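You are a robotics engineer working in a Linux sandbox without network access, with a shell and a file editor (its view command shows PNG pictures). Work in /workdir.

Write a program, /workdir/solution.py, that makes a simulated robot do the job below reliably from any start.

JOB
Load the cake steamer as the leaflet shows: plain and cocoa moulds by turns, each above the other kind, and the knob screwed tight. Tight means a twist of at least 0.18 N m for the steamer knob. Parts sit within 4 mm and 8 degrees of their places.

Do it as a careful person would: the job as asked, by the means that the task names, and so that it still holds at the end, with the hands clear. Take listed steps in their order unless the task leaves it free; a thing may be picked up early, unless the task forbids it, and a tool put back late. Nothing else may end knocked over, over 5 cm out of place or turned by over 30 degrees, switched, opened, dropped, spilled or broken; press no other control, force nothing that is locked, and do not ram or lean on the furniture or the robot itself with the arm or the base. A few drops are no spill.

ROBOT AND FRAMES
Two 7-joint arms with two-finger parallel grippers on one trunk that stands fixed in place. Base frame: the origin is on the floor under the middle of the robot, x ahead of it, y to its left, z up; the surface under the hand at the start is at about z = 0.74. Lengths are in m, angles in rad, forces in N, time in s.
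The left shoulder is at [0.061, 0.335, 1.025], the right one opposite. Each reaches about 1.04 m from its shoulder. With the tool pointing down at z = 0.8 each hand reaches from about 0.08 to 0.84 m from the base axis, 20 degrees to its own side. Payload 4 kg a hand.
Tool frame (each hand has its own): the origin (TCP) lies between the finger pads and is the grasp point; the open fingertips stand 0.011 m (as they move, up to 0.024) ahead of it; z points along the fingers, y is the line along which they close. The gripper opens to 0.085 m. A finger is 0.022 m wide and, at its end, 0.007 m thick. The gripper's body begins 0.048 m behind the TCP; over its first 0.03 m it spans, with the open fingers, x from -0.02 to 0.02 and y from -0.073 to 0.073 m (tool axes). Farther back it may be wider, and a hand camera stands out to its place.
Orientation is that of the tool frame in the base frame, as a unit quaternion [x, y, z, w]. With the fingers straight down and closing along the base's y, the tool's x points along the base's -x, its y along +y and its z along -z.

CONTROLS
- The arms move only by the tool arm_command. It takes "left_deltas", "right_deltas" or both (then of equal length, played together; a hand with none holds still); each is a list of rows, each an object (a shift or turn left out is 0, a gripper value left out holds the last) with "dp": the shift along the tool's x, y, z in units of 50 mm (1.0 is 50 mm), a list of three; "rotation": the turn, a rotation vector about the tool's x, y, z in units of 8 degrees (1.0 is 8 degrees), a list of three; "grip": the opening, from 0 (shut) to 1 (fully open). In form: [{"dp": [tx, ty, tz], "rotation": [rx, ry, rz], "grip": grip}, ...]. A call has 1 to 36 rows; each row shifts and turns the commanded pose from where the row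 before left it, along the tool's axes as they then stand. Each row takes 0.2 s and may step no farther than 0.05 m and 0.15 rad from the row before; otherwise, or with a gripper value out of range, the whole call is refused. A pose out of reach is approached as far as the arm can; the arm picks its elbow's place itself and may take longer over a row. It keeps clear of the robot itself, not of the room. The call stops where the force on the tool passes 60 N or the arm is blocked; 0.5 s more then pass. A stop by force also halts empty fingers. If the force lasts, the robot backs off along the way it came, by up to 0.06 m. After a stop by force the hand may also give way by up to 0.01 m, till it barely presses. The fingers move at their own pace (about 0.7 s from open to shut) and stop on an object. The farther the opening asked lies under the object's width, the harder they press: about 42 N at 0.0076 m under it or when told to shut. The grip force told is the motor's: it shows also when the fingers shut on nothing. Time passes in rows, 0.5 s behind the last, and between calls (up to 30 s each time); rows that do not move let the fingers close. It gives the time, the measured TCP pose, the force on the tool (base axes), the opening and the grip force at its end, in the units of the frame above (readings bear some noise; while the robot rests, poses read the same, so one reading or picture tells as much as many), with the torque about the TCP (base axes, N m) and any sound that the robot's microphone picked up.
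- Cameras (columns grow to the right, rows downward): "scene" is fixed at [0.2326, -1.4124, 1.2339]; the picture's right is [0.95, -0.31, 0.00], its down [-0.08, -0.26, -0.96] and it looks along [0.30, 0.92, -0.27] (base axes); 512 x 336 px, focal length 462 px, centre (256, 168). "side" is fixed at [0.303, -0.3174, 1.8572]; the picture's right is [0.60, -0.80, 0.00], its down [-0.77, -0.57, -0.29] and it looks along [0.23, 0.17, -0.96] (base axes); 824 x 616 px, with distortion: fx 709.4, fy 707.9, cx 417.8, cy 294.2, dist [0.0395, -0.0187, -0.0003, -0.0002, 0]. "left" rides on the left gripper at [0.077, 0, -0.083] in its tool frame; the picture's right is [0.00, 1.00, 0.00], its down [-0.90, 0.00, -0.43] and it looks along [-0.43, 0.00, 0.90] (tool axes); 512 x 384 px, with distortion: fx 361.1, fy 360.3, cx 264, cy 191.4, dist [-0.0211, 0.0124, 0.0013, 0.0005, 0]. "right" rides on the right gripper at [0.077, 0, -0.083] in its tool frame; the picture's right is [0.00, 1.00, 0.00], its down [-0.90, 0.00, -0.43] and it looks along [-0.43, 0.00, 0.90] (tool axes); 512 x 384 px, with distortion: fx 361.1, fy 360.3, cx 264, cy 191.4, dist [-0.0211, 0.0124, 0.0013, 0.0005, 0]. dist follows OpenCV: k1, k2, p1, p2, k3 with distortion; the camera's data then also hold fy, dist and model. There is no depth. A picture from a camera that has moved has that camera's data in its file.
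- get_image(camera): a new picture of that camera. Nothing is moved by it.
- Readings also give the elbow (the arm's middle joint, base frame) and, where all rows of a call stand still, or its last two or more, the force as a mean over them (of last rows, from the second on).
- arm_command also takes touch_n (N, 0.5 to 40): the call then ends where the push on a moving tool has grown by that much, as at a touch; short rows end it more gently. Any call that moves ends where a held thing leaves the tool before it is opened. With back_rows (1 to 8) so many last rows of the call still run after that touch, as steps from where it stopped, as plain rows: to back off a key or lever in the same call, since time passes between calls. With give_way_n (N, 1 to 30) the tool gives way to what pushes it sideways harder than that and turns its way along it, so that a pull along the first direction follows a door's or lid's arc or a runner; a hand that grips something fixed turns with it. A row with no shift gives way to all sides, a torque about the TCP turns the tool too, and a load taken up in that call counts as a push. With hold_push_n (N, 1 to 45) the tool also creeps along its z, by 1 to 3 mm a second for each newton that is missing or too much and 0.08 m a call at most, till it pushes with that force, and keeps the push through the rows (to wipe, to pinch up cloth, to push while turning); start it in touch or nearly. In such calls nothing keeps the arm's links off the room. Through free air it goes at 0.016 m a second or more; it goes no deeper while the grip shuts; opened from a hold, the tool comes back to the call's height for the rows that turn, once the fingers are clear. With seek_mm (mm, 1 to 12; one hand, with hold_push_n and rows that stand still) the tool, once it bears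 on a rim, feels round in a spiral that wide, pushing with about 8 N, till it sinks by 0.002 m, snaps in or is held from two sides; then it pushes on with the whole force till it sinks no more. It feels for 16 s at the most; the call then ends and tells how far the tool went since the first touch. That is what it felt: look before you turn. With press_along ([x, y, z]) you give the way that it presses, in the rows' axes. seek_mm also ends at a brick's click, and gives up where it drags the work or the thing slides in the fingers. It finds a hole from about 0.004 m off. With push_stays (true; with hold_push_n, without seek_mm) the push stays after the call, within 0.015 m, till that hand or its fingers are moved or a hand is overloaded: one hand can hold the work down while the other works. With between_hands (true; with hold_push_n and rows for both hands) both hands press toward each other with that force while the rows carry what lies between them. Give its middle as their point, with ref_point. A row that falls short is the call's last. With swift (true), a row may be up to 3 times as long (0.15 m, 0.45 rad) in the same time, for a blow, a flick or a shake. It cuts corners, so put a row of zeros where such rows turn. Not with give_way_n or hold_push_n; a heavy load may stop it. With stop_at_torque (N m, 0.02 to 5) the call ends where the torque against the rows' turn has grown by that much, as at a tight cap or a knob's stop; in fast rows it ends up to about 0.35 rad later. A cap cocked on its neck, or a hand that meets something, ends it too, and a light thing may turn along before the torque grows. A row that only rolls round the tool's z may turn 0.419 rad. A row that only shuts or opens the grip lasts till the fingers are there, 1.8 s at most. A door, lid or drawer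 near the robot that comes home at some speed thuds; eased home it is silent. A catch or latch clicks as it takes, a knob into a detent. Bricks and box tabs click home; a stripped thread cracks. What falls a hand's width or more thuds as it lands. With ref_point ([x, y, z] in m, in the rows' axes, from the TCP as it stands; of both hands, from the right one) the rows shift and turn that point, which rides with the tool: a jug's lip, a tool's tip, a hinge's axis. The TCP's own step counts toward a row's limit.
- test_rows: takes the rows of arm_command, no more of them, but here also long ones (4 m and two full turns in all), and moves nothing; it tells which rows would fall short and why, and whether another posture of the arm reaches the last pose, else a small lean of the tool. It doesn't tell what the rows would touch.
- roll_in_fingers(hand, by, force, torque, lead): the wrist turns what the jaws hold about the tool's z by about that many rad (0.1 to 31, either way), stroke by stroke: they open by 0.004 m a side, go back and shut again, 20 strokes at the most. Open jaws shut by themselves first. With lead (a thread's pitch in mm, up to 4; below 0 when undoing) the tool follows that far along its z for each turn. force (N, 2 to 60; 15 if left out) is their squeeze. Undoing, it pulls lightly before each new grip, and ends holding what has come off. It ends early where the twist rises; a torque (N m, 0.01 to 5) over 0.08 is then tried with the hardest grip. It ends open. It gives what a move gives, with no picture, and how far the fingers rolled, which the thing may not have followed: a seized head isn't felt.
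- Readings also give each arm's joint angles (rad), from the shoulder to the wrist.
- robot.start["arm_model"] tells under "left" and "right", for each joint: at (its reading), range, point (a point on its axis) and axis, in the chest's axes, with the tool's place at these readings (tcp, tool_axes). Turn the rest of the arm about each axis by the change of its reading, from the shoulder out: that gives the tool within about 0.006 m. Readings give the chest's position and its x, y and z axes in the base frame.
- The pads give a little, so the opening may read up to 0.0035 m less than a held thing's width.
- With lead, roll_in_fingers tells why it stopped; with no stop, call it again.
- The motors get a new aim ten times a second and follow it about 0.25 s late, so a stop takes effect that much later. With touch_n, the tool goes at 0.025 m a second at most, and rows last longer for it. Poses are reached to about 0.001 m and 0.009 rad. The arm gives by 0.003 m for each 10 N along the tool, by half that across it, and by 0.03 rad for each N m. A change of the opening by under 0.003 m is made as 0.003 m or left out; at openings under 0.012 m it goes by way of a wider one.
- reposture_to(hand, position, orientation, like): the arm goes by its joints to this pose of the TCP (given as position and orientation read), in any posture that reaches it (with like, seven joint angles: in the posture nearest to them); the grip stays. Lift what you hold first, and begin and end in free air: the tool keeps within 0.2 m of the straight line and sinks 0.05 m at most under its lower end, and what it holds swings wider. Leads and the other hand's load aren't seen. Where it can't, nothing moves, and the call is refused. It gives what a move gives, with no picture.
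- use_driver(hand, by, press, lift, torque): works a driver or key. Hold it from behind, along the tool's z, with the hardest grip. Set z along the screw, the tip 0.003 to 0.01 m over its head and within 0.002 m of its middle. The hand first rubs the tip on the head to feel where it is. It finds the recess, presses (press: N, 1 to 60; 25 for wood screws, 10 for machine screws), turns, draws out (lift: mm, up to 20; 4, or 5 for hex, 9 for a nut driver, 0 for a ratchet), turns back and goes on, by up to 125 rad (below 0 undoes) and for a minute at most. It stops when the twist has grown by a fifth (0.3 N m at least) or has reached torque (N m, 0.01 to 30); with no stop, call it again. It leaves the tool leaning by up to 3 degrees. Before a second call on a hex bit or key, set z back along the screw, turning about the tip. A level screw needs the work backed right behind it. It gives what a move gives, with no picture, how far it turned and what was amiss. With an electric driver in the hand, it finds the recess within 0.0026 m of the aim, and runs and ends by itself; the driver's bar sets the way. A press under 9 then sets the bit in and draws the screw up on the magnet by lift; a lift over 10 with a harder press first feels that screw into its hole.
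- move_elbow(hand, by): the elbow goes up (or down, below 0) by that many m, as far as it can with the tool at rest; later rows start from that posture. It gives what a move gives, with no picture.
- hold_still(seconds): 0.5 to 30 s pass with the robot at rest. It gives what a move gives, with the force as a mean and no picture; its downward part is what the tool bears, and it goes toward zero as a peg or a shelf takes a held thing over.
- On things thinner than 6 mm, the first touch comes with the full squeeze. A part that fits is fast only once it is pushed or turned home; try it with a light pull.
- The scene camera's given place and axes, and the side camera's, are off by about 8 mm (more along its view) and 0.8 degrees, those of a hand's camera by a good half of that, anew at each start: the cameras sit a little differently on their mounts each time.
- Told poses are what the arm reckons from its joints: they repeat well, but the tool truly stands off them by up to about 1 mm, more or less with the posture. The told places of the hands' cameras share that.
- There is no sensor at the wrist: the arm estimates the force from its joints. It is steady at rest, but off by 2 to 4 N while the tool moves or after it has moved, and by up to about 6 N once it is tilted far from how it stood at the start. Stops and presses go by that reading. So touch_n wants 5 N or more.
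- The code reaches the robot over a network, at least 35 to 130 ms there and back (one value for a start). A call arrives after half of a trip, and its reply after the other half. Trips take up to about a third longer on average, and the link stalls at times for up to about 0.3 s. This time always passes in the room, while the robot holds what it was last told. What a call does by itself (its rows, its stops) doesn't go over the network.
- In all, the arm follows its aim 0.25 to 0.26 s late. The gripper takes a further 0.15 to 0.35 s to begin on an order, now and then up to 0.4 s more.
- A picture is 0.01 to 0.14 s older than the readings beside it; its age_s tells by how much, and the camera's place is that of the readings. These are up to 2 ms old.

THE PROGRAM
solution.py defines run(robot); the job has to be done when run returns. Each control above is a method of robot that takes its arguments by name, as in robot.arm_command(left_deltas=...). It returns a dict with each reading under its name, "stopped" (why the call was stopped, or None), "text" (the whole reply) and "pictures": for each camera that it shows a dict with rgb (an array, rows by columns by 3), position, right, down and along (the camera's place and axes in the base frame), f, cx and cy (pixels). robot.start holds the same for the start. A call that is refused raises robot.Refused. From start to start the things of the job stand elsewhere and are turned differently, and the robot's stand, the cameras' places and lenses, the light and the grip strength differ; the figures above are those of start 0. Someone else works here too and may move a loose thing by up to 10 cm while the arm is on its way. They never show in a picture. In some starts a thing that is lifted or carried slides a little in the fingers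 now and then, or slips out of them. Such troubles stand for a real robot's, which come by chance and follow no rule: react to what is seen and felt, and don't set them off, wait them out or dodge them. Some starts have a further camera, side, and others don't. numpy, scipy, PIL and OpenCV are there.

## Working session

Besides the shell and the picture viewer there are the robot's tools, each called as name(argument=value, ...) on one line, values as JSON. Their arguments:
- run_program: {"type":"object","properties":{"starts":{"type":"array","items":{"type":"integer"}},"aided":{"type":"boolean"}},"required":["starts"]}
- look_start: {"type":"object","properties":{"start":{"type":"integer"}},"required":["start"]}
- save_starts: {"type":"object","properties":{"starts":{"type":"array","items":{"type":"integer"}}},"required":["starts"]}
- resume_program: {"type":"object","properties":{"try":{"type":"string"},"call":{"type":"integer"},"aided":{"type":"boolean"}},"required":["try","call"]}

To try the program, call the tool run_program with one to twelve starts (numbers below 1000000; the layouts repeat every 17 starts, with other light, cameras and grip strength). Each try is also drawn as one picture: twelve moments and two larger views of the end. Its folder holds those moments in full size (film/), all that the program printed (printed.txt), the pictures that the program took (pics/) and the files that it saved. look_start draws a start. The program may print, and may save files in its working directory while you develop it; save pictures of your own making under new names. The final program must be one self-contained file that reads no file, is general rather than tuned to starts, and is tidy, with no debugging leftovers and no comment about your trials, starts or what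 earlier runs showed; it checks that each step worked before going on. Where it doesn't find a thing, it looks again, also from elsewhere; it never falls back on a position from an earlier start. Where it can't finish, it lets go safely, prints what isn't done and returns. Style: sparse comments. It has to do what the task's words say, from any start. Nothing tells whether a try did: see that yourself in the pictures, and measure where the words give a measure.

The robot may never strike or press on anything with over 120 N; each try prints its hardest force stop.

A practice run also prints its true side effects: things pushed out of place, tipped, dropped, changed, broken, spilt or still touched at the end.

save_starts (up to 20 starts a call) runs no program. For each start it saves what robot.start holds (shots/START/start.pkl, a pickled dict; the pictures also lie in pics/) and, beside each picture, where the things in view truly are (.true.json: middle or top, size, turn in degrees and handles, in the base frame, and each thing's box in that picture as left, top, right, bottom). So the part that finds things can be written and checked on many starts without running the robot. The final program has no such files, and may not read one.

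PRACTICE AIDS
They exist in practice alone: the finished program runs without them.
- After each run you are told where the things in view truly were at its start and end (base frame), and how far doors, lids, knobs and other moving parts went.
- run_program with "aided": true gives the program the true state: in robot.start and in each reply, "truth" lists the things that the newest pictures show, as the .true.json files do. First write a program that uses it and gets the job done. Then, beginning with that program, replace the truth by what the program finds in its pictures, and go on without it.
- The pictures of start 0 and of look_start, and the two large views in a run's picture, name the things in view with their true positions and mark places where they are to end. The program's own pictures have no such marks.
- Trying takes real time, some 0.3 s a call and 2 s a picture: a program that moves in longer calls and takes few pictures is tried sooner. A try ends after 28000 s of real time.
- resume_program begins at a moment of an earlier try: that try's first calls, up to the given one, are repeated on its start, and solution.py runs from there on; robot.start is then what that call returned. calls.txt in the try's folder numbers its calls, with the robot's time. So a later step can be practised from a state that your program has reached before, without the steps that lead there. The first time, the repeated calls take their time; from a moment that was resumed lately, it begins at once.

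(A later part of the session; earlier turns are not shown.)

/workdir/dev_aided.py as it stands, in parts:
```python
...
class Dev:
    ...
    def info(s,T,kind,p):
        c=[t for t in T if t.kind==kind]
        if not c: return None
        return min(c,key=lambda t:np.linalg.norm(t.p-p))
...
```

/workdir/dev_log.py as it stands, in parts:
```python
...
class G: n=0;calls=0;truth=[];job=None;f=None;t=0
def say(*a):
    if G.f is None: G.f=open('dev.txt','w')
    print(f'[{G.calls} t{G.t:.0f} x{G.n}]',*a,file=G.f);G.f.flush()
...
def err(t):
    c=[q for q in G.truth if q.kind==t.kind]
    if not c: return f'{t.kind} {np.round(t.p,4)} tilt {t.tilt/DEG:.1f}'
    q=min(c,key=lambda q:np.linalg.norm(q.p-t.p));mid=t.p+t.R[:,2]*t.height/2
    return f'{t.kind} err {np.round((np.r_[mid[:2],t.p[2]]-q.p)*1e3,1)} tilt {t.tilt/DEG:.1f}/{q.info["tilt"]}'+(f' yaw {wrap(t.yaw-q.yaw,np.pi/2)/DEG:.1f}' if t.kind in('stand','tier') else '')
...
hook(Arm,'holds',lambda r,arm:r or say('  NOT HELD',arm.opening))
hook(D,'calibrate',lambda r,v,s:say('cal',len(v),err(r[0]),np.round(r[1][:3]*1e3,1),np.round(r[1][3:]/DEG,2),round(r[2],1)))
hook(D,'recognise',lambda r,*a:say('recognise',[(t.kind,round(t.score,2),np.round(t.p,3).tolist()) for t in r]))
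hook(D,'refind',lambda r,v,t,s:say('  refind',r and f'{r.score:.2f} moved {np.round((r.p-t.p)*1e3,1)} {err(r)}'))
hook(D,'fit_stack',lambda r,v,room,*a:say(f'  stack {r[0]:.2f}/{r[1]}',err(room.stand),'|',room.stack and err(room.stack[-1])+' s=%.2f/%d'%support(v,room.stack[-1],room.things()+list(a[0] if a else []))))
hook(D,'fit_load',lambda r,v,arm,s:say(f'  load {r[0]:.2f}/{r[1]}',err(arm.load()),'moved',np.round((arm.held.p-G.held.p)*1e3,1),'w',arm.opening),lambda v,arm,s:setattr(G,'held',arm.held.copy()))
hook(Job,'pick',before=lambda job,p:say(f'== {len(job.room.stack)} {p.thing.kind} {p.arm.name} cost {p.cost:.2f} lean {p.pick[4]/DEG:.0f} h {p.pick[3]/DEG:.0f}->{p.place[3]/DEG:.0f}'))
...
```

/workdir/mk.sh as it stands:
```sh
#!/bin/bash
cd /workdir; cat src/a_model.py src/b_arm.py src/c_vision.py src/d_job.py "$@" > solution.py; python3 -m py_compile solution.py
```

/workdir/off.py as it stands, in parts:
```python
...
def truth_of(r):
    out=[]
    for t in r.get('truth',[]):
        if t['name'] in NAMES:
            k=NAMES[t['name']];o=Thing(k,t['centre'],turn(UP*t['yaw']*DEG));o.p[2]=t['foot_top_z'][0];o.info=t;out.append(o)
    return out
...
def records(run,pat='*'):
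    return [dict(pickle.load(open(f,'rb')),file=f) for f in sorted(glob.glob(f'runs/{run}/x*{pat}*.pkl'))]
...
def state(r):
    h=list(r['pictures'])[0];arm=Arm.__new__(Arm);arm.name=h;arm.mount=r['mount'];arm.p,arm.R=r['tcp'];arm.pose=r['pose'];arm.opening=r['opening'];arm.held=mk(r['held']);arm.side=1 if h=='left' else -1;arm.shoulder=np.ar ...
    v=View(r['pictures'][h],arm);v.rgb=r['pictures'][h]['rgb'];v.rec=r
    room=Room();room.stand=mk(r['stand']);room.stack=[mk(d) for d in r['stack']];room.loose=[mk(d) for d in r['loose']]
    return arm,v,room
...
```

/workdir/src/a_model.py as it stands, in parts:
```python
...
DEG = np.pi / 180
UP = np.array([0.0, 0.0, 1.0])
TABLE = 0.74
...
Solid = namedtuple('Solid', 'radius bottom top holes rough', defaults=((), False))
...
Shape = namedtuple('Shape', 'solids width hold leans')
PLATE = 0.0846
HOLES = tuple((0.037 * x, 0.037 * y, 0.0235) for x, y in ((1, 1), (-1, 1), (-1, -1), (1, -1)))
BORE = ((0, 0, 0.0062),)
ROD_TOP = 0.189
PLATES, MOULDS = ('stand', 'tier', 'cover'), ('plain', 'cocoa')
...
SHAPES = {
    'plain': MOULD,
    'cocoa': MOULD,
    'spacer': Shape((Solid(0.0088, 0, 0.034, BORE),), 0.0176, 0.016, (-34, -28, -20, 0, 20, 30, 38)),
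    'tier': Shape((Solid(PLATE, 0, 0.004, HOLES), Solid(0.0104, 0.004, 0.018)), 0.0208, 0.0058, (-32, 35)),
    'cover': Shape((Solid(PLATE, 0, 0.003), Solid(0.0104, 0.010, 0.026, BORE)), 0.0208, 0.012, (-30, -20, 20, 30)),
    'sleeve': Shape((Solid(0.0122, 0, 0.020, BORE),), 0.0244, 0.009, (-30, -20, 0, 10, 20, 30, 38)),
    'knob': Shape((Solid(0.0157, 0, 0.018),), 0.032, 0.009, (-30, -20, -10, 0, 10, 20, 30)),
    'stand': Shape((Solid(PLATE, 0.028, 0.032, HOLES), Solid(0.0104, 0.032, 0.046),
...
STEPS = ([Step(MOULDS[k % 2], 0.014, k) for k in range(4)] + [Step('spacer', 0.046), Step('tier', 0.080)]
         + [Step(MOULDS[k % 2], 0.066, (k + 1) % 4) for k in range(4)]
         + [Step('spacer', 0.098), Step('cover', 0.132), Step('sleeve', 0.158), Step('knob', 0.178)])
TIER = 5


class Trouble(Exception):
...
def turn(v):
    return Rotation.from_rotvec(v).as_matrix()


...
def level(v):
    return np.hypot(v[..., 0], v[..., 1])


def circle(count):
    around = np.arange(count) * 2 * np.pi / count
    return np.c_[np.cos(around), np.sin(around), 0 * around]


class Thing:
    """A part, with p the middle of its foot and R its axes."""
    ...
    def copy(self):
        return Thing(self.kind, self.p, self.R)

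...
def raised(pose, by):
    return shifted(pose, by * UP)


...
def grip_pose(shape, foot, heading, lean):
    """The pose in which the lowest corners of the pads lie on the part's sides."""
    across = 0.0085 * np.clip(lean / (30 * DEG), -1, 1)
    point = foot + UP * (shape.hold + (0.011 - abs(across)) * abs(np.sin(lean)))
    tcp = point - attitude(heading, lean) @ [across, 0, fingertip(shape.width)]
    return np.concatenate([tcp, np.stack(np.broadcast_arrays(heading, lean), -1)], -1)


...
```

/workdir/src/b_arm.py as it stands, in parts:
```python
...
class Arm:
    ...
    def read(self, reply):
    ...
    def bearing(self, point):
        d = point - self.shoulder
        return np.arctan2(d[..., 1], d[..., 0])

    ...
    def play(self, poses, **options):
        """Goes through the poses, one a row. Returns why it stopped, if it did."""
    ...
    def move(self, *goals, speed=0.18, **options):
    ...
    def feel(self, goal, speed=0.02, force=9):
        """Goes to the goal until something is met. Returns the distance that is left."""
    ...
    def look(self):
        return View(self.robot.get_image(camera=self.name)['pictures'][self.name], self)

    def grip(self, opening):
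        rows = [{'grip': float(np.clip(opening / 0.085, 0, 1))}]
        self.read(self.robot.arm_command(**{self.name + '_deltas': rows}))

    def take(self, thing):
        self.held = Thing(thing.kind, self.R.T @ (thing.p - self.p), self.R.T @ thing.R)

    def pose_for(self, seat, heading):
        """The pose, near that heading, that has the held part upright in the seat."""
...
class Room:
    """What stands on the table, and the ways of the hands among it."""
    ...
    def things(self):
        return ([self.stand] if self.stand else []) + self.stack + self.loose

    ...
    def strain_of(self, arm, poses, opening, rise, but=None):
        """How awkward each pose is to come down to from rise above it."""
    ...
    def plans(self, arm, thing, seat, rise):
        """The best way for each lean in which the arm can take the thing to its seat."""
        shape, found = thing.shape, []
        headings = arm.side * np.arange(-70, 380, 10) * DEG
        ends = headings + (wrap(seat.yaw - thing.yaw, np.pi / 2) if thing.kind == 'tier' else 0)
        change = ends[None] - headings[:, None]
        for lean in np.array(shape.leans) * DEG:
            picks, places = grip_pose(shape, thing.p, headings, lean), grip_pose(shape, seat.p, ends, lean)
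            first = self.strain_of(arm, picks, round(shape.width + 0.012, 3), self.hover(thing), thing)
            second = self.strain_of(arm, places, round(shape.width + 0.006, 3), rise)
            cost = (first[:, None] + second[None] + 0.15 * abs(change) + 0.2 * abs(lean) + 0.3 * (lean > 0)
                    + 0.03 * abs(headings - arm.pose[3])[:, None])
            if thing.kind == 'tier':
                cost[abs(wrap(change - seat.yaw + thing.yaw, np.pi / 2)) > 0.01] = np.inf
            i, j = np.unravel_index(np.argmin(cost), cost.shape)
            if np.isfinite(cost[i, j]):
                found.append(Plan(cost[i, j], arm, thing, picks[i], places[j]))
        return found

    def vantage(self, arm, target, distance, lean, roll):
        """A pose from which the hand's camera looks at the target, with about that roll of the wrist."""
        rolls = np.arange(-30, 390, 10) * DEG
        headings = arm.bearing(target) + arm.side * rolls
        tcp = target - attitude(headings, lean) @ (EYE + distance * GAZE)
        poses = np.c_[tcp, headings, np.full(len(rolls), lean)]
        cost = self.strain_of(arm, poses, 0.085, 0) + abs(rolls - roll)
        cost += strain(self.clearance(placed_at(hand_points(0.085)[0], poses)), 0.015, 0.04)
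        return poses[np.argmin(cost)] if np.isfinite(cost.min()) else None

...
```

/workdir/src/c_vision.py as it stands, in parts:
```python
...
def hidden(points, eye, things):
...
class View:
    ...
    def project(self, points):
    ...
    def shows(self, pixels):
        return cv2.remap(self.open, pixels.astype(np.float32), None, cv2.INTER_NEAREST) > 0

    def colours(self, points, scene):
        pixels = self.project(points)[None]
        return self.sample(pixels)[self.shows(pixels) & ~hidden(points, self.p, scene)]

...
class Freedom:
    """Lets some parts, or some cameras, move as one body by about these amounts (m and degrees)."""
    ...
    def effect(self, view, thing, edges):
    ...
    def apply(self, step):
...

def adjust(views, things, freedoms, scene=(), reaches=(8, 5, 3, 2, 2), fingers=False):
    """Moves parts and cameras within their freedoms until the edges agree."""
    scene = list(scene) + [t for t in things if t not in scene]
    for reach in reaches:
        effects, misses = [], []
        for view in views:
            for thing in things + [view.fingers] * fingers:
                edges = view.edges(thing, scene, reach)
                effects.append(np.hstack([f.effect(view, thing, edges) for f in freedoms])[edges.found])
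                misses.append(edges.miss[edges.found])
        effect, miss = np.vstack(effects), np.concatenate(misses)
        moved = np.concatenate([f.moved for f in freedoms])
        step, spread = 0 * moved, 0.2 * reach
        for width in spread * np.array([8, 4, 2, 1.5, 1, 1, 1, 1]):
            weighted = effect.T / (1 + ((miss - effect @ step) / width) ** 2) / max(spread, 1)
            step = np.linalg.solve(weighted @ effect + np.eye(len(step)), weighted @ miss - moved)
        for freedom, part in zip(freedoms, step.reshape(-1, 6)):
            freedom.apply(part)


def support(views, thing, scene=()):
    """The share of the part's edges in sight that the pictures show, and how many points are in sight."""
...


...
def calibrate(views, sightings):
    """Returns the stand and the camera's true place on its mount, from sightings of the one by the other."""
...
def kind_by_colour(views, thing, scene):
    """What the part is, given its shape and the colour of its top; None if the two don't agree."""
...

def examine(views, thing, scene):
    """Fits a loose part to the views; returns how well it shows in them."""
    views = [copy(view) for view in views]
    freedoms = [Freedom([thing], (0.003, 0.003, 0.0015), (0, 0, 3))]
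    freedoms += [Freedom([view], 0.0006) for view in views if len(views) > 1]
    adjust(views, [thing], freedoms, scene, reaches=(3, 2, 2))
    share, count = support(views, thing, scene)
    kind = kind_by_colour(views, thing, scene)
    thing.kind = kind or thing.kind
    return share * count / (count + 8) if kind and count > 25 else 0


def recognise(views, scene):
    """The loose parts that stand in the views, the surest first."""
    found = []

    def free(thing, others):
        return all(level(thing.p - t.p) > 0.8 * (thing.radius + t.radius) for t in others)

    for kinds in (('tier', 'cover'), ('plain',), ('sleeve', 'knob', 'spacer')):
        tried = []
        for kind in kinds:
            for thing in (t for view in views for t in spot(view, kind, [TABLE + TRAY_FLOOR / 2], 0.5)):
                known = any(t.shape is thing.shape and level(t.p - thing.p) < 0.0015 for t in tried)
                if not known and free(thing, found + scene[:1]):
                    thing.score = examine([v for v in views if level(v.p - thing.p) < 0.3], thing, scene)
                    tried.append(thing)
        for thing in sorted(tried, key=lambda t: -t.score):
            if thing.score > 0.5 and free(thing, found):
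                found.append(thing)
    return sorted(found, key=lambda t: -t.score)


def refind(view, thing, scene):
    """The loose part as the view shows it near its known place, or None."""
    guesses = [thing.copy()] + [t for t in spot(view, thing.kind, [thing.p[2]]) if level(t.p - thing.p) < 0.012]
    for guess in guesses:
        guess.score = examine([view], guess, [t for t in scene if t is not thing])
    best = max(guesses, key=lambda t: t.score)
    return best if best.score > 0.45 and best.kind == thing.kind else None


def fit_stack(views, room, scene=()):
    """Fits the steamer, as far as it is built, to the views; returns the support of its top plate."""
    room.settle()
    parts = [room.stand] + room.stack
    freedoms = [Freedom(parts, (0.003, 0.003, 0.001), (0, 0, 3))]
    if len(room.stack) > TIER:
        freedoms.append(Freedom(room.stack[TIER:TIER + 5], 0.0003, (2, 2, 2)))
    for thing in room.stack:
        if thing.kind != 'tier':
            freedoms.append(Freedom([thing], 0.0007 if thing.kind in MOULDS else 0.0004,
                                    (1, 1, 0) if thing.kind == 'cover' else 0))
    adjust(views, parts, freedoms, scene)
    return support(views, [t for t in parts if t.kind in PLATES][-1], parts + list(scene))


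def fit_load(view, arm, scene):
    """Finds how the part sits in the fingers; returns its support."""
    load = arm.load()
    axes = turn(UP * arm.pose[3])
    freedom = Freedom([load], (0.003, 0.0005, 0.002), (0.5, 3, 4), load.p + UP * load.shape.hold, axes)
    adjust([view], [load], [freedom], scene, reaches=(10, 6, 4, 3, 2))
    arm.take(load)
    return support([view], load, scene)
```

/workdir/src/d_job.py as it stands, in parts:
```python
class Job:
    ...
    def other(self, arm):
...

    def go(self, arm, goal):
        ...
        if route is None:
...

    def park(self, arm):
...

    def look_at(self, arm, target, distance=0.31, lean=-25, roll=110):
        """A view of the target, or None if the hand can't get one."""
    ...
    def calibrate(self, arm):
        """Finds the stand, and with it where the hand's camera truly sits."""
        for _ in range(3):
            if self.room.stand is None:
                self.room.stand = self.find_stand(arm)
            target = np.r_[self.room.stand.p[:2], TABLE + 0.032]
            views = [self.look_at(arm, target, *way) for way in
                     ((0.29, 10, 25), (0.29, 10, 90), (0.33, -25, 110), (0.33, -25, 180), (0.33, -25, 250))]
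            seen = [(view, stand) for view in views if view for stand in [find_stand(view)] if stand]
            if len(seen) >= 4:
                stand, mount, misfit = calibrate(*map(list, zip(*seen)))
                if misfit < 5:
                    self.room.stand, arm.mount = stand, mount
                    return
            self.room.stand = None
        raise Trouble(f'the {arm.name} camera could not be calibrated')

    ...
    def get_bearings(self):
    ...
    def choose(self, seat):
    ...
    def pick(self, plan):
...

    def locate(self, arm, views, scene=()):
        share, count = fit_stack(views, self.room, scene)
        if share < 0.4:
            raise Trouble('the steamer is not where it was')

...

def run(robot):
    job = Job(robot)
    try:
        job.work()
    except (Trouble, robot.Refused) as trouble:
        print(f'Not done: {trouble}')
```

```bash
cd /workdir && python3 - <<'E'
a=open('src/a_model.py').read()
a=a.replace("PLATE = 0.0846","PLATE = 0.0844").replace("(0.037 * x, 0.037 * y, 0.0235)","(0.0371 * x, 0.0371 * y, 0.0236)").replace("Solid(0.0157, 0, 0.018)","Solid(0.0155, 0, 0.018)").replace("Solid(0.0088, 0, 0.034, BORE)","Solid(0.0089, 0, 0.034, BORE)").replace("'cover': Shape((Solid(PLATE,","'cover': Shape((Solid(0.0847,")
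a=a.replace("TIER = 5\n","TIER = 5\nTHREAD, PITCH = 0.005, 0.0008\n")
open('src/a_model.py','w').write(a)

b=open('src/b_arm.py').read()
b=b.replace('''            cost = (first[:, None]''','''            if thing.kind == 'knob':
                second += self.strain_of(arm, grip_pose(shape, seat.p, ends - 80 * DEG, lean), 0.04, 0)
            cost = (first[:, None]''')
b=b.replace('''    def vantage(self''','''    def stroke(self, arm, foot):
        """The headings and the lean for the longest easy clockwise stroke at the knob."""
        shape, runs = SHAPES['knob'], []
        headings = np.sort(arm.side * np.arange(-70, 380, 10) * DEG)[::-1]
        for lean in np.array(shape.leans) * DEG:
            fine = self.strain_of(arm, grip_pose(shape, foot, headings, lean), 0.044, 0) < 0.8
            for first, last in np.flatnonzero(np.diff(np.r_[0, fine, 0])).reshape(-1, 2):
                runs.append((headings[first:last], lean))
        return max(runs, key=lambda run: len(run[0]) / (1 + 3 * abs(run[1])), default=None)

    def vantage(self''')
open('src/b_arm.py','w').write(b)

c=open('src/c_vision.py').read()
c=c.replace('''    def colours(self''','''    def covers(self, thing, scene):
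        rim = thing.p + thing.radius * circle(12) + UP * thing.height
        return self.shows(self.project(rim)[None]).all() and not hidden(rim, self.p, scene).any()

    def colours(self''')
old=c[c.index('def examine('):c.index('def recognise(')]
new='''def rate(views, thing, scene):
    """How well the part shows in the views, from 0 to 1, in both shape and colour."""
    share, count = support(views, thing, scene)
    kind = kind_by_colour(views, thing, scene)
    thing.kind = kind or thing.kind
    return share * count / (count + 8) if kind and count > 25 else 0


def examine(views, thing, scene):
    views = [copy(view) for view in views]
    freedoms = [Freedom([thing], (0.003, 0.003, 0.0015), (0, 0, 3))]
    freedoms += [Freedom([view], 0.0006) for view in views if len(views) > 1]
    adjust(views, [thing], freedoms, scene, reaches=(3, 2, 2))
    return rate(views, thing, scene)


def best_fit(view, thing, scene, starts, shift, swing, axes=np.eye(3)):
    """A copy of the part, fitted from the best of the starts (in shares of its freedom), and its support."""
    fits = []
    for start in starts:
        guess = thing.copy()
        freedom = Freedom([guess], shift, swing, thing.p + thing.R[:, 2] * thing.shape.hold, axes)
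        freedom.apply(np.array(start, float))
        adjust([view], [guess], [freedom], scene, reaches=(4, 3, 2, 2), trust=0.3)
        share = support([view], guess, scene)[0]
        fits.append((share - 0.01 * freedom.moved @ freedom.moved, share, guess))
    return max(fits, key=lambda fit: fit[0])[:0:-1]


'''
c=c.replace(old,new)
c=c.replace("reaches=(8, 5, 3, 2, 2), fingers=False):","reaches=(8, 5, 3, 2, 2), trust=1, fingers=False):").replace("weighted = effect.T / (1","weighted = trust * effect.T / (1")
old=c[c.index('def refind('):c.index('def fit_stack(')]
new='''NUDGES = [np.zeros(6)] + [sign * 1.3 * np.eye(6)[k] for k in range(3) for sign in (1, -1)]


def refind(view, thing, scene):
    """The loose part as the view shows it at its known place, or None."""
    scene = [t for t in scene if t is not thing]
    seen = best_fit(view, thing, scene, NUDGES, 0.0012, (0, 0, 1))[0]
    seen.score = rate([view], seen, scene)
    return seen if seen.score > 0.45 and seen.kind == thing.kind else None


'''
c=c.replace(old,new)
old=c[c.index('def fit_load('):]
new='''def fit_load(view, arm, scene):
    """Finds how the part sits in the fingers; returns its support."""
    load, axes = arm.load(), turn(UP * arm.pose[3])
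    firm, share = best_fit(view, load, scene, NUDGES, (0.0008, 0.0003, 0.0008), (0.2, 0.4, 1), axes)
    starts = [(x, 0, z, 0, swing, 0) for x in (-1, 0, 1) for z in (-1.5, -0.7, 0) for swing in (-1, 0, 1)]
    slid, better = best_fit(view, load, scene, starts, (0.004, 0.0003, 0.004), (0.3, 6, 4), axes)
    arm.take(slid if better > share + 0.12 else firm)
    return share, better
'''
c=c.replace(old,new)
open('src/c_vision.py','w').write(c)

d=open('src/d_job.py').read()
old=d[d.index('            if len(seen) >= 4:'):d.index('            self.room.stand = None')]
new='''            result = len(seen) >= 4 and calibrate(*map(list, zip(*seen)))
            if result:
                self.room.stand, arm.mount = result
                return
'''
d=d.replace(old,new)
old=d[d.index('    def locate(self'):d.index('def run(robot)')]
new='''    def locate(self, view, scene=()):
        share, count = fit_stack([view], self.room, scene)
        if share < 0.4:
            raise Trouble('the steamer is not where it was')

    def inspect(self, arm):
        """Looks at the steamer from above."""
        top = np.r_[self.room.stand.p[:2], TABLE + ROD_TOP]
        roll = arm.side * (arm.pose[3] - arm.bearing(top)) / DEG
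        view = self.look_at(arm, top, 0.17, -25, roll)
        if view is None:
            raise Trouble(f'the {arm.name} hand can get no view of the steamer')
        self.locate(view)
        return view

    def place(self, plan, index):
        arm, room = plan.arm, self.room
        seat = room.seat(index)
        rise = room.rise(seat)
        rest = THREAD if seat.kind == 'knob' else 0.0005
        self.go(arm, raised(arm.pose_for(seat, plan.place[3]), rise))
        for attempt in range(4):
            view = arm.look()
            fit_load(view, arm, room.things())
            if seat.kind in MOULDS:
                self.locate(view, [arm.load()])
            seat = room.seat(index)
            pose = arm.pose_for(seat, plan.place[3])
            arm.move(raised(pose, rise), speed=0.05)
            left = 0
            if seat.kind not in MOULDS:
                left = arm.feel(raised(pose, max(rise - 0.035, rest)), speed=0.012)
            if left < 0.003 and arm.feel(raised(pose, rest), speed=0.025) < 0.003:
                return seat
            arm.move(raised(pose, rise), speed=0.05)
        raise Trouble(f'the {seat.kind} does not go into its place')

    def release(self, arm, rise):
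        arm.grip(arm.held.shape.width + 0.006)
        arm.held = None
        arm.move(raised(arm.pose, rise), speed=0.1)

    def screw(self, arm, seat):
        """Turns the knob home in small steps, with a light push, until its twist has risen."""
        shape, twists = seat.shape, []
        foot = seat.p + UP * THREAD
        headings, lean = self.room.stroke(arm, foot)
        poses = [arm.pose_for(Thing('knob', foot - UP * 0.001), arm.pose[3] - k * 10 * DEG) for k in range(1, 9)]
        arm.grip(0)
        while len(twists) < 36 * 9:
            for pose in poses:
                arm.move(pose)
                twists.append(arm.torque[2])
                excess = np.array(twists[-2:]) - np.median(twists[-20:])
                if excess.min() > 0.25:
                    return
            arm.grip(shape.width + 0.012)
            arm.held = None
            foot = seat.p + UP * (max(THREAD - PITCH * len(twists) / 36, 0) - 0.003)
            start = grip_pose(shape, foot, headings[0], lean)
            if abs(arm.pose[4] - lean) > 0.05 or not headings[-1] - 0.05 < arm.pose[3] < headings[0]:
                arm.move(raised(arm.pose, 0.03))
                self.go(arm, raised(start, 0.035))
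                arm.move(start, speed=0.05)
            else:
                arm.play(list(grip_pose(shape, foot, np.arange(arm.pose[3], headings[0], 0.13), lean)) + [start])
            arm.grip(0)
            arm.take(Thing('knob', foot))
            poses = grip_pose(shape, foot - UP * 0.0015, headings[1:], lean)
        raise Trouble('the knob does not get tight')

    def fill(self, index):
        room = self.room
        seat = room.seat(index)
        plan = self.choose(seat)
        arm = plan.arm
        if seat.kind not in MOULDS and plan.place[4] > 0.4:
            self.inspect(arm)
        elif seat.kind not in MOULDS:
            self.park(self.other(arm))
            arm.grip(0.06)
            self.go(arm, raised(plan.place, room.rise(seat) + 0.01))
            self.locate(arm.look())
        self.pick(plan)
        seat = self.place(plan, index)
        if seat.kind == 'knob':
            self.screw(arm, seat)
        self.release(arm, room.rise(seat))
        room.stack.append(seat)
        self.inspect(arm)

    def work(self):
        self.get_bearings()
        for index in range(len(STEPS)):
            self.fill(index)
        for arm in self.arms:
            self.park(arm)


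'''
d=d.replace(old,new)
open('src/d_job.py','w').write(d)
l=open('dev_log.py').read()
l=l.replace("say('cal',len(v),err(r[0]),np.round(r[1][:3]*1e3,1),np.round(r[1][3:]/DEG,2),round(r[2],1))","say('cal',len(v),r and (err(r[0]),np.round(r[1][:3]*1e3,1),np.round(r[1][3:]/DEG,2)))")
l=l.replace("[(t.kind,round(t.score,2),np.round(t.p,3).tolist()) for t in r]","len(r),*[f'{t.kind[:3]}{t.score:.2f}' for t in r]")
l=l.replace("load {r[0]:.2f}/{r[1]}'","load {r[0]:.2f}/{r[1]:.2f}'").replace("'w',arm.opening)","'w',arm.opening,'prior',G.prior)").replace("lambda v,arm,s:setattr(G,'held',arm.held.copy()))","lambda v,arm,s:(setattr(G,'held',arm.held.copy()),setattr(G,'prior',err(arm.load())[len(arm.held.kind):])))")
open('dev_log.py','w').write(l)
E
./mk.sh; cat > t19.py <<'E'
from off import *
np.set_printoptions(suppress=True,linewidth=160,precision=1)
M=pickle.load(open('mounts.pkl','rb'))
for run in('019_start0','019_start3'):
    for r in records(run):
        if r['tag'] not in('pick','place'): continue
        h=list(r['pictures'])[0];r['mount']=M[run,h];arm,v,room=state(r);T=truth_of(r);t0=time.time()
        if arm.held:
            q=min([t for t in T if t.kind==arm.held.kind],key=lambda t:np.linalg.norm(t.p-arm.p));g=Thing(q.kind,q.p+[.0007,-.0007,.001],turn(UP*q.yaw));arm.take(g);arm.held.p[1]=0
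            s=fit_load(v,arm,room.things());l=arm.load();print(r['file'][-24:],'load',q.kind,np.round(np.array(s)*100),(l.p-q.p)*1e3,round(l.tilt/DEG,1),q.info['tilt'],round(arm.pose[4]/DEG),round(time.time()-t0,1))
        else:
            out=[]
            for t in sorted(room.loose,key=lambda t:level(t.p-arm.p)):
                if out and not v.covers(t,[q for q in room.things() if q is not t]): continue
                s=refind(v,t,room.things());q=min(T,key=lambda q:level(q.p-t.p));out.append(f'{t.kind} '+(f'{s.score:.2f} {(s.p-q.p)*1e3}' if s else 'NONE'))
            print(r['file'][-24:],round(arm.pose[4]/DEG),*out)
E
python3 t19.py
cat > t20.py <<'E'
from off import *
for x in(.54,.6,.65,.685):
  for y in(-.145,-.05,.035):
    room=Room();room.stand=Thing('stand',[x,y,.74]);room.back=x+.2;o=[]
    for i in range(13): room.stack.append(room.seat(i))
    for side in(1,-1):
        arm=Arm.__new__(Arm);arm.side=side;arm.shoulder=np.array([.061,.335*side,1.025]);s=room.stroke(arm,room.seat(13).p);o.append(s and (round(s[0][0]/DEG),round(s[0][-1]/DEG),round(s[1]/DEG)))
    print(x,y,o)
E
python3 t20.py
```

```text
tart0/x028_left_pick.pkl -32 plain 0.87 [0.  0.7 0.1] plain 0.78 [-0.4  0.1  0.6]
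art0/x029_left_place.pkl load plain [100. 100.] [ 0.4 -0.2  0.9] 0.0 0 -32 0.4
art0/x030_left_place.pkl load plain [96. 99.] [-0.1 -0.1  0.9] 0.0 0 -32 0.4
art0/x031_left_place.pkl load plain [97. 97.] [-0.4 -0.2  1.4] 0.0 0 -33 0.4
art0/x032_left_place.pkl load plain [100. 100.] [-0.2 -0.2  1.1] 0.0 0 -34 0.4
tart0/x034_left_pick.pkl -16 cocoa 0.85 [-0.7  1.3 -0.5]
art0/x035_left_place.pkl load cocoa [90. 89.] [-0.1  0.6  1.6] 0.0 0 -16 0.5
art0/x037_right_pick.pkl -32 plain 0.85 [-0.3  1.3  2.3] cocoa 0.84 [-0.5  1.2  1.3]
rt0/x038_right_place.pkl load plain [90. 89.] [-0.5  0.2  0.4] 0.0 0 -32 0.5
art0/x040_right_pick.pkl 16 cocoa 0.78 [-0.2  0.9  1.3]
rt0/x041_right_place.pkl load cocoa [81. 84.] [0.1 0.5 1.6] 0.3 0 16 0.5
art0/x044_right_pick.pkl 38 spacer 0.60 [-0.5 -0.5  0.8] plain 0.82 [-0.8 -0.4  1.3]
rt0/x045_right_place.pkl load spacer [69. 80.] [-0.2 -1.   1.3] 0.1 1 38 0.4
rt0/x046_right_place.pkl load spacer [61. 80.] [-1.2  1.5  0.7] 1.0 3 44 0.4
art0/x049_right_pick.pkl 35 tier 0.89 [-1.6  0.8 -1.1]
rt0/x050_right_place.pkl load tier [86. 86.] [-0.6  0.6  0.4] 0.4 0 35 1.4
art0/x052_right_pick.pkl 0 plain 0.88 [-0.9  0.3  1.3]
rt0/x053_right_place.pkl load plain [94. 95.] [-0.5  0.3  2.2] 0.1 0 0 0.5
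art0/x055_right_pick.pkl 0 cocoa 0.72 [-0.9  0.3  0.5]
rt0/x056_right_place.pkl load cocoa [82. 84.] [-1.1  0.7  0.8] 0.1 0 0 0.4
art0/x058_right_pick.pkl 0 plain 0.91 [-1.7  0.5  1.3]
rt0/x059_right_place.pkl load plain [92. 90.] [-0.9  0.8  1.1] 0.1 0 0 0.5
art0/x061_right_pick.pkl 8 cocoa 0.86 [-0.9  0.1  1.8]
rt0/x062_right_place.pkl load cocoa [75. 76.] [-1.2  0.4  1.6] 0.2 0 8 0.5
tart3/x028_left_pick.pkl -32 plain 0.91 [-0.3  0.6  0. ] cocoa 0.83 [0.3 0.5 0.9]
art3/x029_left_place.pkl load plain [99. 99.] [-0.3 -0.1  0.9] 0.0 0 -32 0.4
art3/x031_right_pick.pkl -16 cocoa 0.90 [-0.7  0.9 -0.6] spacer 0.80 [-0.4  0.3  0.1]
rt3/x032_right_place.pkl load cocoa [93. 93.] [ 0.3 -0.4  1.2] 0.0 0 -16 0.4
art3/x034_right_pick.pkl -16 plain 0.78 [-0.3  0.5  1.5]
rt3/x035_right_place.pkl load plain [88. 88.] [0.7 0.4 1.5] 0.1 0 -16 0.4
art3/x037_right_pick.pkl 16 cocoa 0.81 [ 0.5 -0.9  1.9]
rt3/x038_right_place.pkl load cocoa [86. 89.] [-0.1 -1.2  1.1] 0.3 1 16 0.5
art3/x041_right_pick.pkl 38 spacer 0.65 [ 0.2 -1.3 -0.6] knob NONE cocoa 0.80 [ 0.1 -0.9  0.5] plain 0.50 [ 0.  -0.2  0.6]
rt3/x042_right_place.pkl load spacer [82. 82.] [ 0.5 -0.7  0.6] 0.1 1 38 0.5
0.54 -0.145 [(290, -20, 0), (10, -320, 0)]
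0.54 -0.05 [(300, -30, 0), (20, -310, 0)]
0.54 0.035 [(310, -20, 0), (20, -300, 0)]
0.6 -0.145 [(200, 70, -20), (10, -320, 0)]
0.6 -0.05 [(310, -20, 0), (10, -310, 0)]
0.6 0.035 [(310, -20, 0), (20, -310, 0)]
0.65 -0.145 [(200, 80, -30), (0, -320, 0)]
0.65 -0.05 [(220, 80, -10), (10, -320, 0)]
0.65 0.035 [(310, -10, 0), (-70, -220, -10)]
0.685 -0.145 [(190, 100, -30), (0, -330, 0)]
0.685 -0.05 [(210, 90, -20), (0, -300, 0)]
0.685 0.035 [(230, 70, -10), (-90, -210, -20)]
```

```bash
cd /workdir && ./mk.sh dev_log.py
```

```text
(no output)
```

run_program(starts=[0,3,2,4], aided=true)

```text
start 0: the program ran to its end; ended at 91 s after 57 calls; force stops 0; side effects: none; picture: runs/020_start0/film.png
truly, at the start (base frame, m): steamer stand middle [0.646, -0.144, 0.834], turned 4.0 degrees; steamer tier middle [0.717, 0.155, 0.753], turned -90.0 degrees; drip cover middle [0.71, -0.498, 0.757], turned 79.0 degrees; spacer tube middle [0.61, 0.08, 0.761], turned 85.0 degrees; spacer tube middle [0.659, -0.353, 0.761], turned 180.0 degrees; grip sleeve middle [0.796, -0.01, 0.754], turned 80.0 degrees; plain batter mould middle [0.542, 0.116, 0.76], turned -164.0 degrees; cocoa batter mould middle [0.55, 0.011, 0.76], turned 135.0 degrees; cocoa batter mould middle [0.65, 0.018, 0.76], turned -90.0 degrees; plain batter mould middle [0.539, 0.212, 0.76], turned -11.0 degrees; cocoa batter mould middle [0.58, -0.349, 0.76], turned 161.0 degrees; plain batter mould middle [0.565, -0.535, 0.76], turned -90.0 degrees; plain batter mould middle [0.565, -0.445, 0.76], turned -90.0 degrees; cocoa batter mould middle [0.413, -0.412, 0.756], turned -82.0 degrees; steamer knob middle [0.777, -0.345, 0.753], turned -90.0 degrees; brown baking tray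 middle [0.665, -0.44, 0.746], turned -90.0 degrees
truly, at the end (base frame, m): steamer stand middle [0.646, -0.144, 0.834], turned 4.0 degrees; steamer tier middle [0.717, 0.155, 0.753], turned -90.0 degrees; drip cover middle [0.71, -0.498, 0.757], turned 79.0 degrees; spacer tube middle [0.61, 0.08, 0.761], turned 85.0 degrees; spacer tube middle [0.659, -0.353, 0.761], turned 180.0 degrees; grip sleeve middle [0.796, -0.01, 0.754], turned 80.0 degrees; plain batter mould middle [0.542, 0.116, 0.76], turned -164.0 degrees; cocoa batter mould middle [0.55, 0.011, 0.76], turned 135.0 degrees; cocoa batter mould middle [0.65, 0.018, 0.76], turned -90.0 degrees; plain batter mould middle [0.539, 0.212, 0.76], turned -11.0 degrees; cocoa batter mould middle [0.58, -0.349, 0.76], turned 161.0 degrees; plain batter mould middle [0.565, -0.535, 0.76], turned -90.0 degrees; plain batter mould middle [0.565, -0.445, 0.76], turned -90.0 degrees; cocoa batter mould middle [0.413, -0.412, 0.756], turned -82.0 degrees; steamer knob middle [0.777, -0.345, 0.753], turned -90.0 degrees; brown baking tray middle [0.665, -0.44, 0.746], turned -90.0 degrees
EXCEPTION

start 3: the program ran to its end; ended at 91 s after 57 calls; force stops 0; side effects: none; picture: runs/020_start3/film.png
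truly, at the start (base frame, m): steamer stand middle [0.651, -0.077, 0.834], turned 81.0 degrees; steamer tier middle [0.667, 0.255, 0.753], turned -90.0 degrees; drip cover middle [0.667, -0.385, 0.757], turned -90.0 degrees; spacer tube middle [0.665, 0.104, 0.761], turned -57.0 degrees; spacer tube middle [0.67, -0.245, 0.761], turned -90.0 degrees; grip sleeve middle [0.727, 0.1, 0.754], turned -179.0 degrees; plain batter mould middle [0.515, 0.215, 0.76], turned -90.0 degrees; cocoa batter mould middle [0.5, 0.095, 0.76], turned -170.0 degrees; cocoa batter mould middle [0.597, 0.092, 0.76], turned -113.0 degrees; plain batter mould middle [0.515, 0.305, 0.76], turned -90.0 degrees; cocoa batter mould middle [0.6, -0.248, 0.76], turned -90.0 degrees; plain batter mould middle [0.515, -0.435, 0.76], turned -90.0 degrees; plain batter mould middle [0.528, -0.347, 0.76], turned -36.0 degrees; cocoa batter mould middle [0.407, -0.23, 0.756], turned 110.0 degrees; steamer knob middle [0.739, -0.231, 0.753], turned 147.0 degrees; brown baking tray middle [0.615, -0.34, 0.746], turned -90.0 degrees
truly, at the end (base frame, m): steamer stand middle [0.651, -0.077, 0.834], turned 81.0 degrees; steamer tier middle [0.667, 0.255, 0.753], turned -90.0 degrees; drip cover middle [0.667, -0.385, 0.757], turned -90.0 degrees; spacer tube middle [0.665, 0.104, 0.761], turned -57.0 degrees; spacer tube middle [0.67, -0.245, 0.761], turned -90.0 degrees; grip sleeve middle [0.727, 0.1, 0.754], turned -179.0 degrees; plain batter mould middle [0.515, 0.215, 0.76], turned -90.0 degrees; cocoa batter mould middle [0.5, 0.095, 0.76], turned -170.0 degrees; cocoa batter mould middle [0.597, 0.092, 0.76], turned -113.0 degrees; plain batter mould middle [0.515, 0.305, 0.76], turned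 -90.0 degrees; cocoa batter mould middle [0.6, -0.248, 0.76], turned -90.0 degrees; plain batter mould middle [0.515, -0.435, 0.76], turned -90.0 degrees; plain batter mould middle [0.528, -0.347, 0.76], turned -36.0 degrees; cocoa batter mould middle [0.407, -0.23, 0.756], turned 110.0 degrees; steamer knob middle [0.739, -0.231, 0.753], turned 147.0 degrees; brown baking tray middle [0.615, -0.34, 0.746], turned -90.0 degrees
EXCEPTION

start 2: the program ran to its end; ended at 93 s after 57 calls; force stops 0; side effects: none; picture: runs/020_start2/film.png
truly, at the start (base frame, m): steamer stand middle [0.622, -0.062, 0.834], turned 81.0 degrees; steamer tier middle [0.656, 0.275, 0.753], turned -91.0 degrees; drip cover middle [0.667, -0.385, 0.757], turned -90.0 degrees; spacer tube middle [0.669, 0.123, 0.761], turned 114.0 degrees; spacer tube middle [0.673, -0.218, 0.761], turned 160.0 degrees; grip sleeve middle [0.73, 0.14, 0.754], turned -96.0 degrees; plain batter mould middle [0.503, 0.239, 0.76], turned -91.0 degrees; cocoa batter mould middle [0.501, 0.149, 0.76], turned -91.0 degrees; cocoa batter mould middle [0.586, 0.14, 0.76], turned -91.0 degrees; plain batter mould middle [0.495, 0.313, 0.76], turned 162.0 degrees; cocoa batter mould middle [0.609, -0.227, 0.76], turned -122.0 degrees; plain batter mould middle [0.515, -0.435, 0.76], turned -90.0 degrees; plain batter mould middle [0.534, -0.326, 0.76], turned -85.0 degrees; cocoa batter mould middle [0.379, -0.242, 0.756], turned -1.0 degrees; steamer knob middle [0.727, -0.245, 0.753], turned -90.0 degrees; black baking tray middle [0.603, 0.232, 0.746], turned -91.0 degrees
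truly, at the end (base frame, m): steamer stand middle [0.622, -0.062, 0.834], turned 81.0 degrees; steamer tier middle [0.656, 0.275, 0.753], turned -91.0 degrees; drip cover middle [0.667, -0.385, 0.757], turned -90.0 degrees; spacer tube middle [0.669, 0.123, 0.761], turned 114.0 degrees; spacer tube middle [0.673, -0.218, 0.761], turned 160.0 degrees; grip sleeve middle [0.73, 0.14, 0.754], turned -96.0 degrees; plain batter mould middle [0.503, 0.239, 0.76], turned -91.0 degrees; cocoa batter mould middle [0.501, 0.149, 0.76], turned -91.0 degrees; cocoa batter mould middle [0.586, 0.14, 0.76], turned -91.0 degrees; plain batter mould middle [0.495, 0.313, 0.76], turned 162.0 degrees; cocoa batter mould middle [0.609, -0.227, 0.76], turned -122.0 degrees; plain batter mould middle [0.515, -0.435, 0.76], turned -90.0 degrees; plain batter mould middle [0.534, -0.326, 0.76], turned -85.0 degrees; cocoa batter mould middle [0.379, -0.242, 0.756], turned -1.0 degrees; steamer knob middle [0.727, -0.245, 0.753], turned -90.0 degrees; brown baking tray middle [0.615, -0.34, 0.746], turned -90.0 degrees
EXCEPTION

start 4: the program ran to its end; ended at 94 s after 57 calls; force stops 0; side effects: none; picture: runs/020_start4/film.png
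truly, at the start (base frame, m): steamer stand middle [0.669, -0.061, 0.834], turned 88.0 degrees; steamer tier middle [0.767, 0.255, 0.753], turned -90.0 degrees; drip cover middle [0.767, -0.385, 0.757], turned -90.0 degrees; spacer tube middle [0.77, 0.115, 0.761], turned -90.0 degrees; spacer tube middle [0.77, -0.245, 0.761], turned -90.0 degrees; grip sleeve middle [0.827, 0.115, 0.754], turned -90.0 degrees; plain batter mould middle [0.593, 0.249, 0.76], turned 91.0 degrees; cocoa batter mould middle [0.625, 0.113, 0.76], turned -71.0 degrees; cocoa batter mould middle [0.7, 0.118, 0.76], turned -90.0 degrees; plain batter mould middle [0.601, 0.331, 0.76], turned -5.0 degrees; cocoa batter mould middle [0.7, -0.248, 0.76], turned -90.0 degrees; plain batter mould middle [0.615, -0.435, 0.76], turned -90.0 degrees; plain batter mould middle [0.615, -0.345, 0.76], turned -90.0 degrees; cocoa batter mould middle [0.464, -0.249, 0.756], turned 55.0 degrees; steamer knob middle [0.837, -0.223, 0.753], turned 156.0 degrees
truly, at the end (base frame, m): steamer stand middle [0.669, -0.061, 0.834], turned 88.0 degrees; steamer tier middle [0.767, 0.255, 0.753], turned -90.0 degrees; drip cover middle [0.767, -0.385, 0.757], turned -90.0 degrees; spacer tube middle [0.77, 0.115, 0.761], turned -90.0 degrees; spacer tube middle [0.77, -0.245, 0.761], turned -90.0 degrees; grip sleeve middle [0.827, 0.115, 0.754], turned -90.0 degrees; plain batter mould middle [0.593, 0.249, 0.76], turned 91.0 degrees; cocoa batter mould middle [0.625, 0.113, 0.76], turned -71.0 degrees; cocoa batter mould middle [0.7, 0.118, 0.76], turned -90.0 degrees; plain batter mould middle [0.601, 0.331, 0.76], turned -5.0 degrees; cocoa batter mould middle [0.7, -0.248, 0.76], turned -90.0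 degrees; plain batter mould middle [0.615, -0.435, 0.76], turned -90.0 degrees; plain batter mould middle [0.615, -0.345, 0.76], turned -90.0 degrees; cocoa batter mould middle [0.464, -0.249, 0.756], turned 55.0 degrees; steamer knob middle [0.837, -0.223, 0.753], turned 156.0 degrees; brown baking tray middle [0.715, -0.34, 0.746], turned -90.0 degrees
EXCEPTION
```

```bash
cd /workdir; tail -8 runs/020_start0/dev.txt | cut -c1-200; ls -la --time-style=full-iso runs/020_start*/dev.txt; grep -n "def on_look\|^def run\|^class\|^def copy\|import" solution.py
```

```text
    thing.score = examine([v for v in views if level(v.p - thing.p) < 0.3], thing, scene)
                  ~~~~~~~^^^^^^^^^^^^^^^^^^^^^^^^^^^^^^^^^^^^^^^^^^^^^^^^^^^^^^^^^^^^^^^^
  File "solution.py", line 757, in examine
    views = [copy(view) for view in views]
             ~~~~^^^^^^
TypeError: 'module' object is not callable. Did you mean: 'copy.copy(...)'?

[57 t90 x27] end, real 101 cpu 15
-rw-r--r-- 1 agent agent 1358 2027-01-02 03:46:50.124574160 +0000 runs/020_start0/dev.txt
-rw-r--r-- 1 agent agent 1363 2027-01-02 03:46:52.637448210 +0000 runs/020_start2/dev.txt
-rw-r--r-- 1 agent agent 1357 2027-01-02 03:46:49.687553726 +0000 runs/020_start3/dev.txt
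-rw-r--r-- 1 agent agent 1363 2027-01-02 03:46:49.689337118 +0000 runs/020_start4/dev.txt
2:from collections import namedtuple
3:from copy import copy
4:from functools import lru_cache
6:import cv2
7:import numpy as np
8:from scipy.signal import fftconvolve
9:from scipy.spatial.transform import Rotation
48:class Trouble(Exception):
73:class Thing:
194:class Arm:
326:class Room:
513:class Fingers:
533:class View:
626:class Freedom:
834:class Job:
1041:def run(robot):
1048:import pickle,copy,sys,traceback,time
1050:class G: n=0;calls=0;truth=[];job=None;f=None;t=0
1065:class Log:
1090:def on_look(v,arm):
1108:def run(robot):
```

```bash
cd /workdir && sed -i 's/import pickle,copy,sys/import pickle,sys/' dev_log.py && ./mk.sh dev_log.py
```

```text
(no output)
```

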